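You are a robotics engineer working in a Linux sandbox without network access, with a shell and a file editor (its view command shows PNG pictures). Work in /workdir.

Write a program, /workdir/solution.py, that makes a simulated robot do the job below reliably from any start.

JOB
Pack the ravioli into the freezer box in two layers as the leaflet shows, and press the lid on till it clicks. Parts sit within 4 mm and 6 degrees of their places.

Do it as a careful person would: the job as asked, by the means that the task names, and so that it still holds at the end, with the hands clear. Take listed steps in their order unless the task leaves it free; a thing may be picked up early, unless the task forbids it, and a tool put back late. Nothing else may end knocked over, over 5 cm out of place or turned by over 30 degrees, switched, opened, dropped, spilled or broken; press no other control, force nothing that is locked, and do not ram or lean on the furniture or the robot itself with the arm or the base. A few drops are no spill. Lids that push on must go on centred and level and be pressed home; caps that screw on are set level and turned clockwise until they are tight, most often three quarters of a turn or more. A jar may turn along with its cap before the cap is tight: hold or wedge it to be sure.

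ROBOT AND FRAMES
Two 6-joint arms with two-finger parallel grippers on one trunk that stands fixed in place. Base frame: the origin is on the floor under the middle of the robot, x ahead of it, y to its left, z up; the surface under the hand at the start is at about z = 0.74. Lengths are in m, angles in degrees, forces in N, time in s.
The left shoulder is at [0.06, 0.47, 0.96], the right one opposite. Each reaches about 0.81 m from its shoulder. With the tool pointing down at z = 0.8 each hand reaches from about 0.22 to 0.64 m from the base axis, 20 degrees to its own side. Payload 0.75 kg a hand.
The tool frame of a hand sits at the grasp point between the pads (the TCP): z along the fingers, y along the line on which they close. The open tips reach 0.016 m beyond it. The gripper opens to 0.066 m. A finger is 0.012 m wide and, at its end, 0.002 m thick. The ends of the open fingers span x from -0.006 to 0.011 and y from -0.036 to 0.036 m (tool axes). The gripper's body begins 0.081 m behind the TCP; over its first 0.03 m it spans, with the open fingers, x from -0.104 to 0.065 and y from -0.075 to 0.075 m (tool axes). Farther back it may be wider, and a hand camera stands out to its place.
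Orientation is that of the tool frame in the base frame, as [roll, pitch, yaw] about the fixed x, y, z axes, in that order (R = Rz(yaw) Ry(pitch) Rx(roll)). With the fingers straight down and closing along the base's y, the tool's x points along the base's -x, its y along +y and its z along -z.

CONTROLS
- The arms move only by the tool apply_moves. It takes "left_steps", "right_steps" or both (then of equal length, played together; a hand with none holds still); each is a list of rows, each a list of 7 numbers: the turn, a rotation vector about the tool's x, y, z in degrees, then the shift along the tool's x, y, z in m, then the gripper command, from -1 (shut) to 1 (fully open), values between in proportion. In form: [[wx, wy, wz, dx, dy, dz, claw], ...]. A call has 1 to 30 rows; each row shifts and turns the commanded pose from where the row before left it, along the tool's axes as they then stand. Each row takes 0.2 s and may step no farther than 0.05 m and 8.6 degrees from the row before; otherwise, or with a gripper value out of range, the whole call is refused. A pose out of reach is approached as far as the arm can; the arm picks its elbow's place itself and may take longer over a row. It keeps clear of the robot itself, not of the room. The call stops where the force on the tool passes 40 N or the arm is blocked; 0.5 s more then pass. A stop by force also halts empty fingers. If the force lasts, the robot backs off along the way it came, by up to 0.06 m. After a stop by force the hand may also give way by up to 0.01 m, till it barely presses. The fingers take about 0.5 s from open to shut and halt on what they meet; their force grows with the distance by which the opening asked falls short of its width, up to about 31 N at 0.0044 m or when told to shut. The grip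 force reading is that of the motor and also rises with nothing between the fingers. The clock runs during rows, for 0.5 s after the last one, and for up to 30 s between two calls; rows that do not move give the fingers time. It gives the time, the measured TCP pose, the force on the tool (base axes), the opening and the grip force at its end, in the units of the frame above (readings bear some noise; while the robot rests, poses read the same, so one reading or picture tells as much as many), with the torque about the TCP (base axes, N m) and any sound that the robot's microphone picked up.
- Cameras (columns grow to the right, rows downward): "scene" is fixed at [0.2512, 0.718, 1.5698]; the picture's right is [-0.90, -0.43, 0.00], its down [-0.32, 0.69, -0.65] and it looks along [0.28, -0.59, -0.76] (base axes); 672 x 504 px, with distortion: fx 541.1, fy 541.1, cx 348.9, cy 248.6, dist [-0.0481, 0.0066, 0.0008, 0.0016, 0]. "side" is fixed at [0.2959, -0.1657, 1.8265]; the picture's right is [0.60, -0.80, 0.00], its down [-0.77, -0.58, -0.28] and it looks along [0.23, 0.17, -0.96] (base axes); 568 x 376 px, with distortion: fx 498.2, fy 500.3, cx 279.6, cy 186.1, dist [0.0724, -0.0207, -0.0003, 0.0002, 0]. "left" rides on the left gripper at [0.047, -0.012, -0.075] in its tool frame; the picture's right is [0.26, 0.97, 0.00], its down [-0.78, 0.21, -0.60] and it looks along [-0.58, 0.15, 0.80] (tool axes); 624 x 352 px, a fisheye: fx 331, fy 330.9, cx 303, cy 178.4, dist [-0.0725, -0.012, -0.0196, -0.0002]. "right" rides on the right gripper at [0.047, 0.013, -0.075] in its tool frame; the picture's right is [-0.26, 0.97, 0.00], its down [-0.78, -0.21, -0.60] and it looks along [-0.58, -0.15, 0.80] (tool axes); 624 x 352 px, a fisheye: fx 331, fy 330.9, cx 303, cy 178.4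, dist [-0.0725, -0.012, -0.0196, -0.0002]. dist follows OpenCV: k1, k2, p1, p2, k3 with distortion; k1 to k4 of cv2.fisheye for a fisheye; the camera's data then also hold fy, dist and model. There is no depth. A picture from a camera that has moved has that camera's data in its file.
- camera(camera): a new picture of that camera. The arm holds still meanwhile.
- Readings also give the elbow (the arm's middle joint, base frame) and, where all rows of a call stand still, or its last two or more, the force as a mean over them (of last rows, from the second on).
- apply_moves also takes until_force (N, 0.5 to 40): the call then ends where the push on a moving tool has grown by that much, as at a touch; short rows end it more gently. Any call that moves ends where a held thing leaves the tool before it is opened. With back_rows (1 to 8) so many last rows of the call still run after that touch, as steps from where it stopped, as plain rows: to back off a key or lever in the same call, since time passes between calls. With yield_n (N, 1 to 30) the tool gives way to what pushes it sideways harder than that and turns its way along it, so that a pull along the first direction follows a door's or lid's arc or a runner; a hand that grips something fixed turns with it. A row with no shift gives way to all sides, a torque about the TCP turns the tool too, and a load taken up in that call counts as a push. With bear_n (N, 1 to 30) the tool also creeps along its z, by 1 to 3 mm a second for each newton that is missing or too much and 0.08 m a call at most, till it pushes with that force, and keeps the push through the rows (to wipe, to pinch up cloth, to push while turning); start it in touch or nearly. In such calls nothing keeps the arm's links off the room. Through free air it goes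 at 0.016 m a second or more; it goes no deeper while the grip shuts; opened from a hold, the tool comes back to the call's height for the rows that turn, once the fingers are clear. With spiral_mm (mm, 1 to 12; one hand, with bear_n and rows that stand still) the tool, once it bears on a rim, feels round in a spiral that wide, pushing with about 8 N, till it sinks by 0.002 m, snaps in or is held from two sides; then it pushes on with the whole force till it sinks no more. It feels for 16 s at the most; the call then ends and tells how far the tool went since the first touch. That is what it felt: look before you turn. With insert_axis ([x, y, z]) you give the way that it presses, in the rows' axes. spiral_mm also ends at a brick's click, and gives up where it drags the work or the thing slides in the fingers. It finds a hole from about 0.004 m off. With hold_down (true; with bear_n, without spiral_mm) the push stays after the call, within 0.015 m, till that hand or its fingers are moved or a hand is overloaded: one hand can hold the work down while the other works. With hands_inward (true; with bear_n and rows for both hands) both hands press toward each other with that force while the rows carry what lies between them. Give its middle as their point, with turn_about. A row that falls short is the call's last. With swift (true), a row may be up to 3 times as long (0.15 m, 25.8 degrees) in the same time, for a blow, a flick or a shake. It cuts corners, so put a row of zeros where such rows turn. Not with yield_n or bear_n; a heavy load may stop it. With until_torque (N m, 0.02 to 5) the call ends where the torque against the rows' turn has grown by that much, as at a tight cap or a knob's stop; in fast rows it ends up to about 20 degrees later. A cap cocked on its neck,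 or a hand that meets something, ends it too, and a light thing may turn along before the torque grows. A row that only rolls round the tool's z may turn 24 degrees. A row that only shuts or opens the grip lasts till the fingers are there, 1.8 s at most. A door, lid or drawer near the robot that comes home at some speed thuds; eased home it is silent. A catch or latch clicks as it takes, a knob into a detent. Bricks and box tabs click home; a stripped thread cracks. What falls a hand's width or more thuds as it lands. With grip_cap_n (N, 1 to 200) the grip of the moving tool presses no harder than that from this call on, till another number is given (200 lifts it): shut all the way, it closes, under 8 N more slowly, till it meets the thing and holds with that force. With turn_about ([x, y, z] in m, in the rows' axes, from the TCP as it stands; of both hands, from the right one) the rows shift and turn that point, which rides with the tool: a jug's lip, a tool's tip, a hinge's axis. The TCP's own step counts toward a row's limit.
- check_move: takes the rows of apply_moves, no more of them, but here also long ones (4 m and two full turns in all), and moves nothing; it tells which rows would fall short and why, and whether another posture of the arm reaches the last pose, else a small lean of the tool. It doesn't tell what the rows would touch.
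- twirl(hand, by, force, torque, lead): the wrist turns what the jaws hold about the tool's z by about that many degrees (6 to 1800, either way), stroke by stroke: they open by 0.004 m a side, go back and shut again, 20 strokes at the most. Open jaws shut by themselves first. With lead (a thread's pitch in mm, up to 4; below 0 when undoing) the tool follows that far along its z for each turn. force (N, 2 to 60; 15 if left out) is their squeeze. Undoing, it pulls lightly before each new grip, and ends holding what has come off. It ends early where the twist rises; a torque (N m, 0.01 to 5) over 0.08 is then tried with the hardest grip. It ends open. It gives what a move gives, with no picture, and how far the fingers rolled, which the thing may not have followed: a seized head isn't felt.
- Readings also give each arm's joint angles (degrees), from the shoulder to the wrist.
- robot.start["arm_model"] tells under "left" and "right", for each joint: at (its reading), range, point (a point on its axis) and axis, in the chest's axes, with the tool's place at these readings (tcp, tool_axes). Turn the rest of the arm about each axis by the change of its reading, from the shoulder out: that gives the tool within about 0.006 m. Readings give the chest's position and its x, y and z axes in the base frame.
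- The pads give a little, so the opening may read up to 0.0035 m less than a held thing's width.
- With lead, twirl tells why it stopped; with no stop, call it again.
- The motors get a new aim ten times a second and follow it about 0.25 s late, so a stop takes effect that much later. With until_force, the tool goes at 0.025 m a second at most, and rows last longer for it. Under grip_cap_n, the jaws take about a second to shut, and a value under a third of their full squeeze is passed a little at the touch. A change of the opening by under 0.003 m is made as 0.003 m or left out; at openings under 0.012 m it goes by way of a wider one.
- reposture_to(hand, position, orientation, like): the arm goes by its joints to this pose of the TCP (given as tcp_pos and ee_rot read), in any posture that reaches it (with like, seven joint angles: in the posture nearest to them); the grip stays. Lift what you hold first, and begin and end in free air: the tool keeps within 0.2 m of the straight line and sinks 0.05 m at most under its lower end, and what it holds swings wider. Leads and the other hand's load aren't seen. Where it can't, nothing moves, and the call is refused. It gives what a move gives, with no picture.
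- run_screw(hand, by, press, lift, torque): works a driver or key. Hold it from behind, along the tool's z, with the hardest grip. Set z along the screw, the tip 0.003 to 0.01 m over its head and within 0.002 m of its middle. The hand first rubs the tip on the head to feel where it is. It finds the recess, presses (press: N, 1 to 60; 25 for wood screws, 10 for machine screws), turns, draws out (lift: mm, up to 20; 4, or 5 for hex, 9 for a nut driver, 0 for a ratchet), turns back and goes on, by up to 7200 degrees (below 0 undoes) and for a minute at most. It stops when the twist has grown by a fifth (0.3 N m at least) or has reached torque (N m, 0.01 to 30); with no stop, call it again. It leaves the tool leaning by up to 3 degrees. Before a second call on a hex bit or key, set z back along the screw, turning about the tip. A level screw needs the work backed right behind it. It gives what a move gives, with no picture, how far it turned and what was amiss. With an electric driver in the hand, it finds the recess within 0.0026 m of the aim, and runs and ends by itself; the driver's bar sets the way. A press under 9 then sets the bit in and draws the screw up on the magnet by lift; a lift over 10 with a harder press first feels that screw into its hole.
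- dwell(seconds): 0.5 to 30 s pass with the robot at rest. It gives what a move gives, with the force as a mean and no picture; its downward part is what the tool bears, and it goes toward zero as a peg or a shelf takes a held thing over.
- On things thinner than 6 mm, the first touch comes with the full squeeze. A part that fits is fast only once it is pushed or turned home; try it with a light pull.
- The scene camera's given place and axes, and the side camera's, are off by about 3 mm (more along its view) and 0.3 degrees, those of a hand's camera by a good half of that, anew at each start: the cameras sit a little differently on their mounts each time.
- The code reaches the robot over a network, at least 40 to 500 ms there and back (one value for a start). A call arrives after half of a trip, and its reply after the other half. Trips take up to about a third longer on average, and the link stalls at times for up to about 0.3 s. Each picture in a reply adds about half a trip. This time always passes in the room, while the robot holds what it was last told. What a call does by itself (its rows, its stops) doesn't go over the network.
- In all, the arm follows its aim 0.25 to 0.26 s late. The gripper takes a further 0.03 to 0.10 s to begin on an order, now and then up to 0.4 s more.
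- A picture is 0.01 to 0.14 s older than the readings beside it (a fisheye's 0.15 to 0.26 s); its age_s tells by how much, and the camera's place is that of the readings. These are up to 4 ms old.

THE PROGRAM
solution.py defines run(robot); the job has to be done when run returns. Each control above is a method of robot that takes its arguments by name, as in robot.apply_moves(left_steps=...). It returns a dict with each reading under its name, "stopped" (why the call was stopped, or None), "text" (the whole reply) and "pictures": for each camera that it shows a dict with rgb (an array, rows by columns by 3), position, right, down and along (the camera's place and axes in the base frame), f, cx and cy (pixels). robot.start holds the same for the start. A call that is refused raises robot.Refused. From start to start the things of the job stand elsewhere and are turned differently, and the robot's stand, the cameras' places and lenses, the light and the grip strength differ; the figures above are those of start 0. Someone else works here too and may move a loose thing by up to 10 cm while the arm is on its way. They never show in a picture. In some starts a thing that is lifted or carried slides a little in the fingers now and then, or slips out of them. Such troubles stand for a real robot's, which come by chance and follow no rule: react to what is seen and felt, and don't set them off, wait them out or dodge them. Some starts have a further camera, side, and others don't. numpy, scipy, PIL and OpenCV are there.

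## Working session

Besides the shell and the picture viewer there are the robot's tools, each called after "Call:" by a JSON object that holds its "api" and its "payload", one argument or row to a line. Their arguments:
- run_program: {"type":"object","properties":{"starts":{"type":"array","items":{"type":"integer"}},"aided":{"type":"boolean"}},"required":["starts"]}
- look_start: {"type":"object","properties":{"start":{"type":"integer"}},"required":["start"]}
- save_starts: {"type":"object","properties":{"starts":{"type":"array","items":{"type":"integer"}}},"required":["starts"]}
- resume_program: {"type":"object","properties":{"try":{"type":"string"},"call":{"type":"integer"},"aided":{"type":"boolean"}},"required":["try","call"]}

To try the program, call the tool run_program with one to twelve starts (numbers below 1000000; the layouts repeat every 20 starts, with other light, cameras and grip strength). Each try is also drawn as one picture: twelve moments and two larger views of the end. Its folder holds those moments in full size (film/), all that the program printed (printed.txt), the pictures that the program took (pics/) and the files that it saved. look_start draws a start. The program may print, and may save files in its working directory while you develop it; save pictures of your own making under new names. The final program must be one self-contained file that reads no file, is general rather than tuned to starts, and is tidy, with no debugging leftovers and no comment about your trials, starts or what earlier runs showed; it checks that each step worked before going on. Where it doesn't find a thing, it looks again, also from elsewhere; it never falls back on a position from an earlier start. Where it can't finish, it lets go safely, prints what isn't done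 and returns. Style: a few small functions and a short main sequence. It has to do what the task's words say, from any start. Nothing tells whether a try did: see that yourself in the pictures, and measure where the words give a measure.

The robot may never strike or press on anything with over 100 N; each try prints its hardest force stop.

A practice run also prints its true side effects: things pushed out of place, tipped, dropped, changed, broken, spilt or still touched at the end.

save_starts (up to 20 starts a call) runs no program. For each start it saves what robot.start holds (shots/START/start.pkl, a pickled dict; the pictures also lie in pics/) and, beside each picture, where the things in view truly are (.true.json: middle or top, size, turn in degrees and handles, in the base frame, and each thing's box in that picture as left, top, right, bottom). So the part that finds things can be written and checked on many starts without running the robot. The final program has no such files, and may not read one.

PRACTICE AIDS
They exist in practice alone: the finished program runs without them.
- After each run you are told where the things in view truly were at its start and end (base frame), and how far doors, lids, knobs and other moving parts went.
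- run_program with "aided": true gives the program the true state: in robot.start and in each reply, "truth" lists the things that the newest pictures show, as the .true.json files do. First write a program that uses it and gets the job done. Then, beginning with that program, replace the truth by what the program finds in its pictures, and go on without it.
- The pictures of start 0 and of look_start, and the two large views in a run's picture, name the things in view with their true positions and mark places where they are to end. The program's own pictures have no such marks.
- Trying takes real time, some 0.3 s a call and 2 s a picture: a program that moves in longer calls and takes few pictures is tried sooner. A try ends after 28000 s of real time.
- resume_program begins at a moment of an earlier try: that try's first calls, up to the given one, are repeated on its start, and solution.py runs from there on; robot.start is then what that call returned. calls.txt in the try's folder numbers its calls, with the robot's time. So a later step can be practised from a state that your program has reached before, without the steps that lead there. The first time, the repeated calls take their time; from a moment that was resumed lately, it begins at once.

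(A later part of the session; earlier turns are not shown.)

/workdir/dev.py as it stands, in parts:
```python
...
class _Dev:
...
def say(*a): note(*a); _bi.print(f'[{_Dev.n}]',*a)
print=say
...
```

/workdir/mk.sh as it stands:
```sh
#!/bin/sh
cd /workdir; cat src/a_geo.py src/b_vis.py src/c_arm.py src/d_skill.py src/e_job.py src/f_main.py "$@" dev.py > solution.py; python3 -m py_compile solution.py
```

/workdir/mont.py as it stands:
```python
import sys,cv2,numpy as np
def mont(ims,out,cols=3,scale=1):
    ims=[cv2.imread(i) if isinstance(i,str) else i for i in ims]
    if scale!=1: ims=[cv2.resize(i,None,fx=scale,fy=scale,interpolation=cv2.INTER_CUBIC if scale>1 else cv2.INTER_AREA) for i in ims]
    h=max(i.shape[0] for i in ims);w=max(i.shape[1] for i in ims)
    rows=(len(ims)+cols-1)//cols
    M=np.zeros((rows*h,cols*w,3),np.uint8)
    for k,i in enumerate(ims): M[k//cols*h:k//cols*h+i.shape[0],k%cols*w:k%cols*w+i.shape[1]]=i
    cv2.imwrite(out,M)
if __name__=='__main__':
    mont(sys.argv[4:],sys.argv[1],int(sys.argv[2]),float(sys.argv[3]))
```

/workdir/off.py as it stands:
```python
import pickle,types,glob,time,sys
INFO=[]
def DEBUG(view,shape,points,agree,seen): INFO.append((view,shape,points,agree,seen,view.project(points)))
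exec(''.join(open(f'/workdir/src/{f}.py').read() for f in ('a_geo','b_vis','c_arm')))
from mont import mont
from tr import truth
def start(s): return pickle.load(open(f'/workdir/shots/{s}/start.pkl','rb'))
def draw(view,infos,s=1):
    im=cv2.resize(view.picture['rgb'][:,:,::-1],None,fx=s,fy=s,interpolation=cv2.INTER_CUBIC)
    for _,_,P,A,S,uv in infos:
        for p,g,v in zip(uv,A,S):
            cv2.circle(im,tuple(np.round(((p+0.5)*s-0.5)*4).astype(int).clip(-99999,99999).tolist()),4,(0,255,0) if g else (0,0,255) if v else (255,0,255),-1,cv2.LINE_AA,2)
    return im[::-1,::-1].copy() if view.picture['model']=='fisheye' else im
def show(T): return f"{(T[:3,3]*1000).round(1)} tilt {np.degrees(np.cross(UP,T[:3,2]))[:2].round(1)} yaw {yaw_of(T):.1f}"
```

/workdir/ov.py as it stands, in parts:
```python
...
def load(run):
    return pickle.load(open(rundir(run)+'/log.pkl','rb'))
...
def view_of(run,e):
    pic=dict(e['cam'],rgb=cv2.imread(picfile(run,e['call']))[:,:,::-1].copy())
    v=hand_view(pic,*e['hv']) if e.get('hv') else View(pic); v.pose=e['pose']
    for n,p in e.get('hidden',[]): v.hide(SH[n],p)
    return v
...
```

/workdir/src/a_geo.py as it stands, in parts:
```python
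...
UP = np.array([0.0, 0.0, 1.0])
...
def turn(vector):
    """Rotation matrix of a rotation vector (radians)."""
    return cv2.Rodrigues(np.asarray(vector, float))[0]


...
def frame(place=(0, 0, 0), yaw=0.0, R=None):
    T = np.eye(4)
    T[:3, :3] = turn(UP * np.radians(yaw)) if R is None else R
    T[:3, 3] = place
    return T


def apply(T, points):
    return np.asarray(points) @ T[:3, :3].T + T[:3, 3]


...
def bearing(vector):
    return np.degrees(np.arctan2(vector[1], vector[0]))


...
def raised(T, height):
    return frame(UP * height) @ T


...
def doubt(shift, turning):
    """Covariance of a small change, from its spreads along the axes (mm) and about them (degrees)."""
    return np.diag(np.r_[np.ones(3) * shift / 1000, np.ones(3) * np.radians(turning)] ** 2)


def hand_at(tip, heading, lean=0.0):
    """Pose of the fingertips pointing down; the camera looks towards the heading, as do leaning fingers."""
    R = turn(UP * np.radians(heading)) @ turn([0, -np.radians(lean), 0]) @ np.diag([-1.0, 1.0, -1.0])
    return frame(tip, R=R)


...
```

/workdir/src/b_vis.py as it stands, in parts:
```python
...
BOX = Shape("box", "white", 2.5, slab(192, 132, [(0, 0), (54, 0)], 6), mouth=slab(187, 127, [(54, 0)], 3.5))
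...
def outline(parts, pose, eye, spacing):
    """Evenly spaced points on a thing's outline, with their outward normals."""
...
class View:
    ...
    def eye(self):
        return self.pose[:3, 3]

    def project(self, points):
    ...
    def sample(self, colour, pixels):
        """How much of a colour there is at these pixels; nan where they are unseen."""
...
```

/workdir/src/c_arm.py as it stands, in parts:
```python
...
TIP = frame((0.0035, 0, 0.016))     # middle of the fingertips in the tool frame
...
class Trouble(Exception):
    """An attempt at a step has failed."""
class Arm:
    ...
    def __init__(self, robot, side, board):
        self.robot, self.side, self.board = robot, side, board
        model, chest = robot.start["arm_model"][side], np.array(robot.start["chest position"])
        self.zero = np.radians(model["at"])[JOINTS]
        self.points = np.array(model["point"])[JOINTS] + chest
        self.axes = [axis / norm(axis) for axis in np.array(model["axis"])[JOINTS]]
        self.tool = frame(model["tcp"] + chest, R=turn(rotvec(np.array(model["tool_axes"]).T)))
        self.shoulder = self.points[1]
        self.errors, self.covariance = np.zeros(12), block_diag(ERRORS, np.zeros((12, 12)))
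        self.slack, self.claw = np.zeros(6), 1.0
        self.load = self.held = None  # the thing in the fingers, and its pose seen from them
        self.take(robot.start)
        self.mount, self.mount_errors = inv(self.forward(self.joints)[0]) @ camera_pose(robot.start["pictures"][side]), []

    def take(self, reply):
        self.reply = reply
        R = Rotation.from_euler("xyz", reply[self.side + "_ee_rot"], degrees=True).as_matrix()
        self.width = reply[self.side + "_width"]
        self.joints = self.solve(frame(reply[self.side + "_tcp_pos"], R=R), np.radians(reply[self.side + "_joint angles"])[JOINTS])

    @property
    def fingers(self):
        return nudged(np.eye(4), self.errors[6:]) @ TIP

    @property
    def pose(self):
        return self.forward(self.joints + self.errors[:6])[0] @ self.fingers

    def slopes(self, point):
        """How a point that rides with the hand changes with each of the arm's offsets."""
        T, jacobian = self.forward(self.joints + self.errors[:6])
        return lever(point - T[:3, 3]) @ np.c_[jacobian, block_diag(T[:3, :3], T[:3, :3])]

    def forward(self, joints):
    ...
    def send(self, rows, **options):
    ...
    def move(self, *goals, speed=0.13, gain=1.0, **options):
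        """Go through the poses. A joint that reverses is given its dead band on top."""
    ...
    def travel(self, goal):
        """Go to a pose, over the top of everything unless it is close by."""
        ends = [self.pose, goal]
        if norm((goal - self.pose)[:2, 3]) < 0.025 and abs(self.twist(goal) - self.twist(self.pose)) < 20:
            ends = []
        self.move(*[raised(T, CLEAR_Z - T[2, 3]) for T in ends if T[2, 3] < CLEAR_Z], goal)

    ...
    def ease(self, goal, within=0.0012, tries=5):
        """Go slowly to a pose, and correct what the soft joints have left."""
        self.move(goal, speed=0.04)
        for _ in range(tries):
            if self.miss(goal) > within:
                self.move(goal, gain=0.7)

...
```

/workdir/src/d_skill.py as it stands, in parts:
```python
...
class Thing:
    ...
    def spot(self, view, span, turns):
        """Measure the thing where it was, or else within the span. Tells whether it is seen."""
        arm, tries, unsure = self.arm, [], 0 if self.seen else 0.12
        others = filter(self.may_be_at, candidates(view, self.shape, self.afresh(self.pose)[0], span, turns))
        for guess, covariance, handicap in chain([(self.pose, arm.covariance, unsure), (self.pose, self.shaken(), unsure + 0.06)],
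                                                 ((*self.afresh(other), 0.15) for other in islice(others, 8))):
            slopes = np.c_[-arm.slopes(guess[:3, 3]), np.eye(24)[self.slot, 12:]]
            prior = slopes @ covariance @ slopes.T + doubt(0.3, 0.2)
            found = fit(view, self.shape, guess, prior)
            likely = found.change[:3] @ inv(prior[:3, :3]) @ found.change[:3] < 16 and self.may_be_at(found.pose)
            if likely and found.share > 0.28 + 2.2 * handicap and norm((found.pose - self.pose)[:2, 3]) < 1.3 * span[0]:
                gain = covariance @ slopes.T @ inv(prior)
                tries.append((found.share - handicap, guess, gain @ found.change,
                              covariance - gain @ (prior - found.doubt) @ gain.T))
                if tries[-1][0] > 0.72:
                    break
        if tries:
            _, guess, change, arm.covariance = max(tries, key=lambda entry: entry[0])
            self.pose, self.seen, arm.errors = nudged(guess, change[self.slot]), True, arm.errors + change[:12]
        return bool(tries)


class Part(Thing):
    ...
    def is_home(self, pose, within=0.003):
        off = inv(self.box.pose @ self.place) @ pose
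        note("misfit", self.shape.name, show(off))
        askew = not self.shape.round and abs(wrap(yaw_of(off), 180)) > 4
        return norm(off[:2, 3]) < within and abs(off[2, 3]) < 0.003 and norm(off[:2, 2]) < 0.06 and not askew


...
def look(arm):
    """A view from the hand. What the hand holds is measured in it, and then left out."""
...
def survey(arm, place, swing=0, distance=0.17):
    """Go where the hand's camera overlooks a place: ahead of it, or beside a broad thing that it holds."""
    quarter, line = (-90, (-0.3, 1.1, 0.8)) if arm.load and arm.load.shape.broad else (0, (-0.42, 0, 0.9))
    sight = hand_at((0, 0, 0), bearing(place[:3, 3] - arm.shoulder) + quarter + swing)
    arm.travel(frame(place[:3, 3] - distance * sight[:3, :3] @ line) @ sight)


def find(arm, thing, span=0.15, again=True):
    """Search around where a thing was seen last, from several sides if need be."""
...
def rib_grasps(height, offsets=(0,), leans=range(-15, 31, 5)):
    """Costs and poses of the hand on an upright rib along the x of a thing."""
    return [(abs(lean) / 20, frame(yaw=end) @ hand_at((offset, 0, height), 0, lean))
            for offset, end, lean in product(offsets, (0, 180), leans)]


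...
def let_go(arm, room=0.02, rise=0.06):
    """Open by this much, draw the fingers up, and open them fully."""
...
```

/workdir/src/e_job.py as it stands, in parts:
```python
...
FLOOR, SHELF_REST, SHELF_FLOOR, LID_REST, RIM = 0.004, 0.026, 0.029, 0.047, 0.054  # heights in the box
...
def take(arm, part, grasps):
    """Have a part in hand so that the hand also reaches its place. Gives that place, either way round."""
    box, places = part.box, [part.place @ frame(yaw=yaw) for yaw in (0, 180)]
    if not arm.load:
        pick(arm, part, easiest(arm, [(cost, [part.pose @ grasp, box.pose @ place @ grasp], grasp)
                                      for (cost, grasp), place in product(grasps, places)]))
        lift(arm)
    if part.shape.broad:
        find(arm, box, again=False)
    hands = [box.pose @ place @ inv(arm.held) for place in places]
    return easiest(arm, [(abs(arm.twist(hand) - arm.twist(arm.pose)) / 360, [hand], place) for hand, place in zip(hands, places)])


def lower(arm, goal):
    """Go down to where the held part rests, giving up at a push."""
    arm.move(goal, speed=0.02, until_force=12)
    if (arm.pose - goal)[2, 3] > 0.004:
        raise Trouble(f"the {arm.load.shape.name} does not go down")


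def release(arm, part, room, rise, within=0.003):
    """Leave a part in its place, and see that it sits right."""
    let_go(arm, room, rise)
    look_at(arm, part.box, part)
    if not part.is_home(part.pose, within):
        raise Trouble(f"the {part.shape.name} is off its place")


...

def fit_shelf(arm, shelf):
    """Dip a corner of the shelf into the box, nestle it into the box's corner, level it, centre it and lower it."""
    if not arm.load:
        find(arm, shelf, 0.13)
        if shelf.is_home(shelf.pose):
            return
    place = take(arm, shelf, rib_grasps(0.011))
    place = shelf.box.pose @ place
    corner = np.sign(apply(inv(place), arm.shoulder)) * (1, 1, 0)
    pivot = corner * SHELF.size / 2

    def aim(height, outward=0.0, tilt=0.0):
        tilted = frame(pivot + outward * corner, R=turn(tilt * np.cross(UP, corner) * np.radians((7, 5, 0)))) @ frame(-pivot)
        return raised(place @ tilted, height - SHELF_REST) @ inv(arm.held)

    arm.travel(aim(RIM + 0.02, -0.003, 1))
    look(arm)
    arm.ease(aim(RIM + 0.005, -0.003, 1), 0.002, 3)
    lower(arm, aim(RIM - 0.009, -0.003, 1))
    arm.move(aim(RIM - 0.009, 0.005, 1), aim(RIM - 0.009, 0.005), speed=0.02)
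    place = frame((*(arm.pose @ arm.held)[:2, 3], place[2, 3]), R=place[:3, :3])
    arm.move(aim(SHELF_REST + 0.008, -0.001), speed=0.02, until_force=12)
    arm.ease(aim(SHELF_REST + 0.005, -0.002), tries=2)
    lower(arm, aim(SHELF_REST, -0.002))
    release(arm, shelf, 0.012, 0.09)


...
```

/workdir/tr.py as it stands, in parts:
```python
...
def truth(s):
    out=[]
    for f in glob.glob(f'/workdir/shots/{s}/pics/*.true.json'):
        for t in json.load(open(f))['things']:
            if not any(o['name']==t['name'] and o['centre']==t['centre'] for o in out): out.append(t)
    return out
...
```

View /workdir/v/a.png

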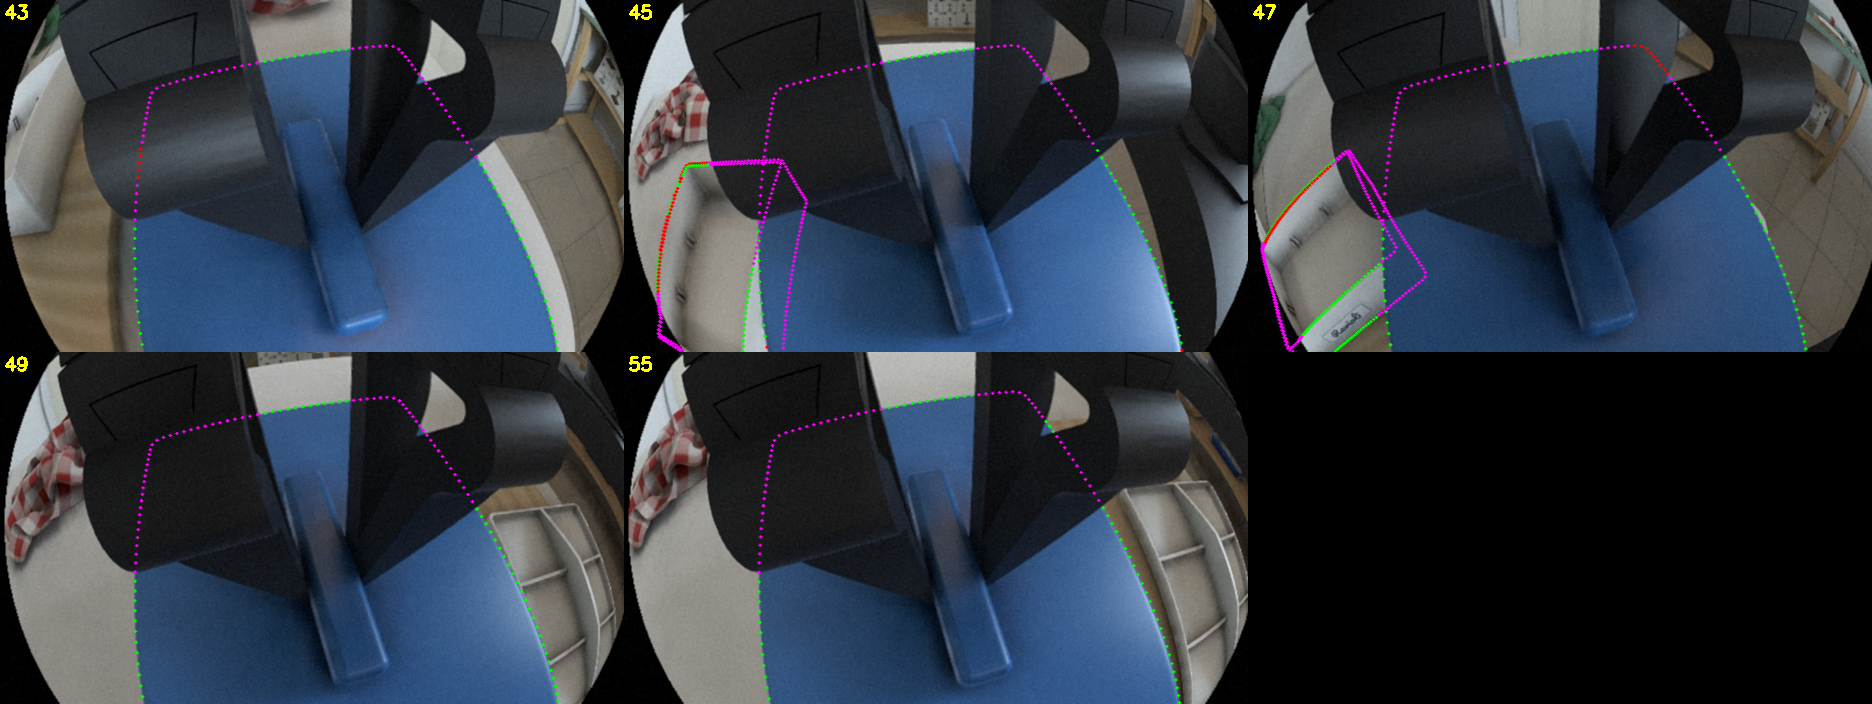

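```bash
cd /workdir; grep -h "heard\|sound" runs/01[2-5]*/dev.txt | cut -c1-120 | sort | uniq -c | sort -rn | head; cat tr.py; cat > t27.py <<'E'
from ov import *
L=load('015_start4'); e=[e for e in L if e['call']==45 and e['shape']=='box'][0]
v=view_of('015_start4',e); m,w=e['hv']
cam_in_tip=inv(TIP)@m
res=[]
for lx,ly,lz,yaw in product(np.arange(-0.14,0.05,0.02),np.arange(0.14,0.34,0.02),np.arange(0.12,0.26,0.02),(0,45,90,135)):
    v.pose=np.eye(4)
    H=hand_at((0,0,0),0); v.pose=H@cam_in_tip
    T=frame(H[:3,:3]@np.array([lx,ly,lz]),yaw)
    P=np.r_[outline(BOX.parts,T,v.eye,0.01)[0],outline([BOX.mouth],T,v.eye,0.01)[0]]
    s=np.isfinite(v.sample('light',v.project(P)[:,None]))[:,0].mean()
    res.append((s,lx,ly,lz,yaw))
R=np.array(res)
for yaw in (0,45,90,135):
  for lz in np.arange(0.12,0.26,0.02):
    r=R[(R[:,4]==yaw)&(abs(R[:,3]-lz)<1e-6)]; print(r[r[:,0].argmax()].round(2))
E
python3 t27.py
```

```text
      1 20 ['clock: 118.6', 'right_tcp_pos: [0.4862, -0.3408, 0.8279]', 'right_force: [-3.5, -1.4, 19.6]', 'right_mean force: [-
      1 20 ['clock: 105.6', 'right_tcp_pos: [0.5532, -0.2975, 0.8346]', 'right_force: [-4.9, -1.9, 20.1]', 'right_mean force: [-
      1    !! call 61 text: ['heard: snap']
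      1    !! call 61 heard: snap
      1    !! call 54 text: ['heard: snap']
      1    !! call 54 heard: snap
import json,glob
def truth(s):
    out=[]
    for f in glob.glob(f'/workdir/shots/{s}/pics/*.true.json'):
        for t in json.load(open(f))['things']:
            if not any(o['name']==t['name'] and o['centre']==t['centre'] for o in out): out.append(t)
    return out
if __name__=='__main__':
    import numpy as np
    for s in range(20):
        T=truth(s)
        print(s,' | '.join(f"{t['name'][:7]} {t['centre'][0]:.3f} {t['centre'][1]:.3f} {t['yaw']:.0f}" for t in T if 'raviolo' not in t['name']))
        R=[t for t in T if 'raviolo' in t['name']]
        P=np.array([t['centre'][:2] for t in R])
        D=np.linalg.norm(P[:,None]-P[None],axis=2)+np.eye(len(P))
        print('    ',len(R),'x',P[:,0].min(),P[:,0].max(),'y',P[:,1].min(),P[:,1].max(),'mind',D.min().round(3),'tilts',[t['tilt'] for t in R if t['tilt']], 'z',sorted(set(t['centre'][2] for t in R)), [t['foot_top_z'] for t in T if t['name']=='freezer box'])
[ 0.66 -0.14  0.28  0.12  0.  ]
[ 0.7  -0.14  0.28  0.14  0.  ]
[ 0.73 -0.14  0.28  0.16  0.  ]
[ 0.78 -0.14  0.3   0.18  0.  ]
[ 0.82 -0.14  0.32  0.2   0.  ]
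[ 0.85 -0.14  0.32  0.22  0.  ]
[ 0.89 -0.14  0.32  0.24  0.  ]
[ 0.91 -0.14  0.32  0.26  0.  ]
[ 0.78 -0.14  0.24  0.12 45.  ]
[ 0.86 -0.14  0.26  0.14 45.  ]
[ 0.96 -0.14  0.28  0.16 45.  ]
[ 0.96 -0.14  0.3   0.18 45.  ]
[ 1.   -0.14  0.32  0.2  45.  ]
[ 1.   -0.12  0.32  0.22 45.  ]
[ 0.99 -0.12  0.32  0.24 45.  ]
[ 0.96 -0.12  0.32  0.26 45.  ]
[ 0.58 -0.14  0.26  0.12 90.  ]
[ 0.64 -0.14  0.3   0.14 90.  ]
[ 0.68 -0.14  0.3   0.16 90.  ]
[ 0.73 -0.14  0.28  0.18 90.  ]
[ 0.78 -0.14  0.3   0.2  90.  ]
[ 0.84 -0.14  0.3   0.22 90.  ]
[ 0.88 -0.12  0.32  0.24 90.  ]
[ 0.86 -0.12  0.32  0.26 90.  ]
[ 6.00e-01 -1.40e-01  2.00e-01  1.20e-01  1.35e+02]
[  0.64  -0.14   0.22   0.14 135.  ]
[  0.67  -0.14   0.24   0.16 135.  ]
[  0.7   -0.14   0.26   0.18 135.  ]
[  0.74  -0.14   0.28   0.2  135.  ]
[ 8.50e-01 -1.20e-01  3.00e-01  2.20e-01  1.35e+02]
[  0.93  -0.14   0.32   0.24 135.  ]
[  0.91  -0.14   0.32   0.26 135.  ]
```

```bash
cd /workdir; cat > t28.py <<'E'
from off import *
rng=np.random.default_rng(0)
for s in range(20):
    T=truth(s); T=T if isinstance(T,list) else list(T.values())
    D=[t for t in T if 'long' in t['name']][0]; D=np.array(D['centre'][:2])
    rv=np.array([t['centre'][:2] for t in T if 'raviol' in t['name']])
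    spots=D+np.array([(0,0),(0.045,-0.078),(0.045,0.078)])
    d=[max(norm(np.r_[sp,0.752]-np.array(sh)) for sh in ((0.06,0.47,0.96),(0.06,-0.47,0.96))) for sp in spots]
    k=int(np.argmin(d)); dist=norm(rv-spots[k],axis=1)
    a=rng.uniform(0,6.28,(4000,1)); r=rng.uniform(0.04,0.1,(4000,1))
    mv=rv[None]+np.stack([r*np.cos(a),r*np.sin(a)],-1)
    print(s,D.round(3),k,np.round(d,3),len(rv),np.sort(dist)[:3].round(3),'P(within 55mm)',(norm(mv-spots[k],axis=2)<0.055).mean().round(3))
E
python3 t28.py
```

```text
0 [0.4 0. ] 0 [0.616 0.701 0.701] 11 [0.178 0.198 0.255] P(within 55mm) 0.0
1 [0.345 0.003] 0 [0.59  0.67  0.675] 11 [0.146 0.213 0.256] P(within 55mm) 0.001
2 [ 0.293 -0.041] 0 [0.599 0.684 0.614] 11 [0.188 0.262 0.28 ] P(within 55mm) 0.0
3 [ 0.35 -0.15] 2 [0.715 0.802 0.67 ] 11 [0.101 0.104 0.137] P(within 55mm) 0.026
4 [ 0.35 -0.05] 0 [0.631 0.716 0.635] 11 [0.202 0.204 0.274] P(within 55mm) 0.0
5 [ 0.3  -0.05] 0 [0.609 0.694 0.61 ] 11 [0.155 0.194 0.27 ] P(within 55mm) 0.0
6 [0.288 0.01 ] 0 [0.571 0.638 0.655] 11 [0.136 0.214 0.244] P(within 55mm) 0.002
7 [ 0.295 -0.095] 2 [0.646 0.732 0.599] 11 [0.104 0.159 0.175] P(within 55mm) 0.012
8 [ 0.3  -0.05] 0 [0.609 0.694 0.61 ] 11 [0.174 0.194 0.243] P(within 55mm) 0.0
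9 [0.35 0.  ] 0 [0.59  0.675 0.675] 11 [0.152 0.194 0.219] P(within 55mm) 0.0
10 [0.391 0.063] 1 [0.661 0.648 0.747] 11 [0.23  0.279 0.304] P(within 55mm) 0.0
11 [ 0.3  -0.05] 0 [0.609 0.694 0.61 ] 11 [0.163 0.226 0.264] P(within 55mm) 0.0
12 [ 0.35 -0.1 ] 2 [0.673 0.759 0.631] 11 [0.119 0.143 0.214] P(within 55mm) 0.007
13 [ 0.3 -0.1] 2 [0.653 0.738 0.605] 11 [0.099 0.139 0.157] P(within 55mm) 0.016
14 [ 0.3 -0.1] 2 [0.653 0.738 0.605] 11 [0.1   0.116 0.193] P(within 55mm) 0.02
15 [ 0.35 -0.05] 0 [0.631 0.716 0.635] 11 [0.194 0.243 0.246] P(within 55mm) 0.0
16 [0.3 0. ] 0 [0.567 0.652 0.652] 11 [0.194 0.243 0.244] P(within 55mm) 0.0
17 [ 0.3  -0.05] 0 [0.609 0.694 0.61 ] 11 [0.182 0.243 0.287] P(within 55mm) 0.0
18 [0.35 0.05] 0 [0.631 0.635 0.716] 11 [0.151 0.223 0.269] P(within 55mm) 0.0
19 [0.35 0.  ] 0 [0.59  0.675 0.675] 11 [0.138 0.194 0.228] P(within 55mm) 0.002
```

```bash
cd /workdir; cp -r src old/src4; python3 - <<'E'
import re
p='src/d_skill.py'; s=open(p).read()
s=s.replace('''    quarter, line = (-90, (-0.3, 1.1, 0.8)) if arm.load and arm.load.shape.broad else (0, (-0.42, 0, 0.9))
    sight = hand_at((0, 0, 0), bearing(place[:3, 3] - arm.shoulder) + quarter + swing)
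    arm.travel(frame(place[:3, 3] - distance * sight[:3, :3] @ line) @ sight)
''','''    aside, line = (-25, (-0.13, 0.26, 0.16)) if arm.blinkered else (0, distance * np.array((-0.42, 0, 0.9)))
    sight = hand_at((0, 0, 0), bearing(place[:3, 3] - arm.shoulder) + aside + swing)
    arm.travel(frame(place[:3, 3] - sight[:3, :3] @ line) @ sight)
''')
s=s.replace("prior = slopes @ covariance @ slopes.T + doubt(0.3, 0.2)","prior = slopes @ covariance @ slopes.T + (doubt(2.5, 0.8) if arm.blinkered else doubt(0.3, 0.2))")
open(p,'w').write(s)
p='src/c_arm.py'; s=open(p).read()
s=s.replace('''    def slopes(self, point):''','''    @property
    def blinkered(self):
        """Whether a broad load leaves the camera only a view to the side."""
        return bool(self.load) and self.load.shape.broad

    def slopes(self, point):''')
s=s.replace("self.slack, self.claw = np.zeros(6), 1.0","self.slack, self.claw, self.heard = np.zeros(6), 1.0, \"\"")
s=s.replace('''        self.reply = reply
''','''        self.reply, self.heard = reply, self.heard + (reply.get("heard") or "")
''')
open(p,'w').write(s)
p='src/e_job.py'; s=open(p).read()
s=s[:s.index('def fit_shelf')]+'''def nestle(arm, place, side, depth):
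    """Dip a corner of the held part past the box's rim, inside (side 1) or outside (-1), draw it against the walls
    and level it. Gives the part's place as the walls have shown it, with the hand's pull on them eased."""
    corner = np.sign(apply(inv(place), arm.shoulder)) * (1, 1, 0)
    pivot, rim = corner * arm.load.shape.size / 2, RIM - arm.load.place[2, 3]

    def aim(height, pull, tilt):
        tilted = frame(pivot + side * pull * corner, R=turn(tilt * np.cross(UP, corner) * np.radians((7, 5, 0))))
        return raised(place @ tilted @ frame(-pivot), rim + height) @ inv(arm.held)

    arm.travel(aim(0.02, -0.004, 1))
    look(arm)
    arm.ease(aim(0.005, -0.004, 1), 0.002, 3)
    lower(arm, aim(-depth, -0.004, 1))
    arm.move(aim(-depth, 0.005, 1), aim(-depth, 0.005, 0), speed=0.02)
    return frame((*(arm.pose @ arm.held)[:2, 3], place[2, 3]), R=place[:3, :3]) @ frame(-0.0015 * side * corner)


def fit_shelf(arm, shelf):
    """Lower the shelf into the box, onto the dividers."""
    if not arm.load:
        find(arm, shelf, 0.13)
        if shelf.is_home(shelf.pose):
            return
    place = take(arm, shelf, rib_grasps(0.011))
    goal = nestle(arm, shelf.box.pose @ place, 1, 0.009) @ inv(arm.held)
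    arm.move(raised(goal, 0.008), speed=0.02, until_force=12)
    arm.ease(raised(goal, 0.005), tries=2)
    lower(arm, goal)
    release(arm, shelf, 0.012, 0.09)


def close_lid(arm, lid):
    """Set the lid on the box and press it till it clicks."""
    if "snap" in arm.heard:
        return
    if not arm.load:
        find(arm, lid, 0.13)
    place = take(arm, lid, rib_grasps(0.014, leans=(-5, 0, 5)))
    goal = nestle(arm, lid.box.pose @ place @ spoil(arm), -1, 0.0055) @ inv(arm.held)
    lid.is_home(arm.pose @ arm.held)
    arm.move(raised(goal, -0.002), speed=0.02, until_force=6)
    lid.is_home(arm.pose @ arm.held)
    say("rest", round((arm.pose - goal)[2, 3] * 1000, 1))
    for force in (18, 22, 26, 30):
        if "snap" not in arm.heard:
            press(arm, force)
            say(force, round((arm.pose - goal)[2, 3] * 1000, 1))
    press(arm, 2)
    if "snap" not in arm.heard:
        raise Trouble("the lid did not click")
    let_go(arm, 0.02, 0.1)


def press(arm, force):
    arm.send(np.zeros((15, 6)), bear_n=force, insert_axis=[float(v) for v in -UP @ arm.pose[:3, :3]])


'''
s=s.replace("    if part.shape.broad:\n        find","    if arm.blinkered:\n        find")
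open(p,'w').write(s)
E
cat > e.py <<'E'
def wanted(name): return name in ('room for the box','box','lid')
def spoil(arm):
    rng=np.random.default_rng(int(arm.board[0,3]*1e6)+_Dev.n); a=rng.uniform(0,6.28); y=rng.choice([-1,1])*0.8
    say('spoil',round(np.degrees(a)),y); return frame((0.003*np.cos(a),0.003*np.sin(a),0),y)
E
./mk.sh e.py
```

```text
(no output)
```

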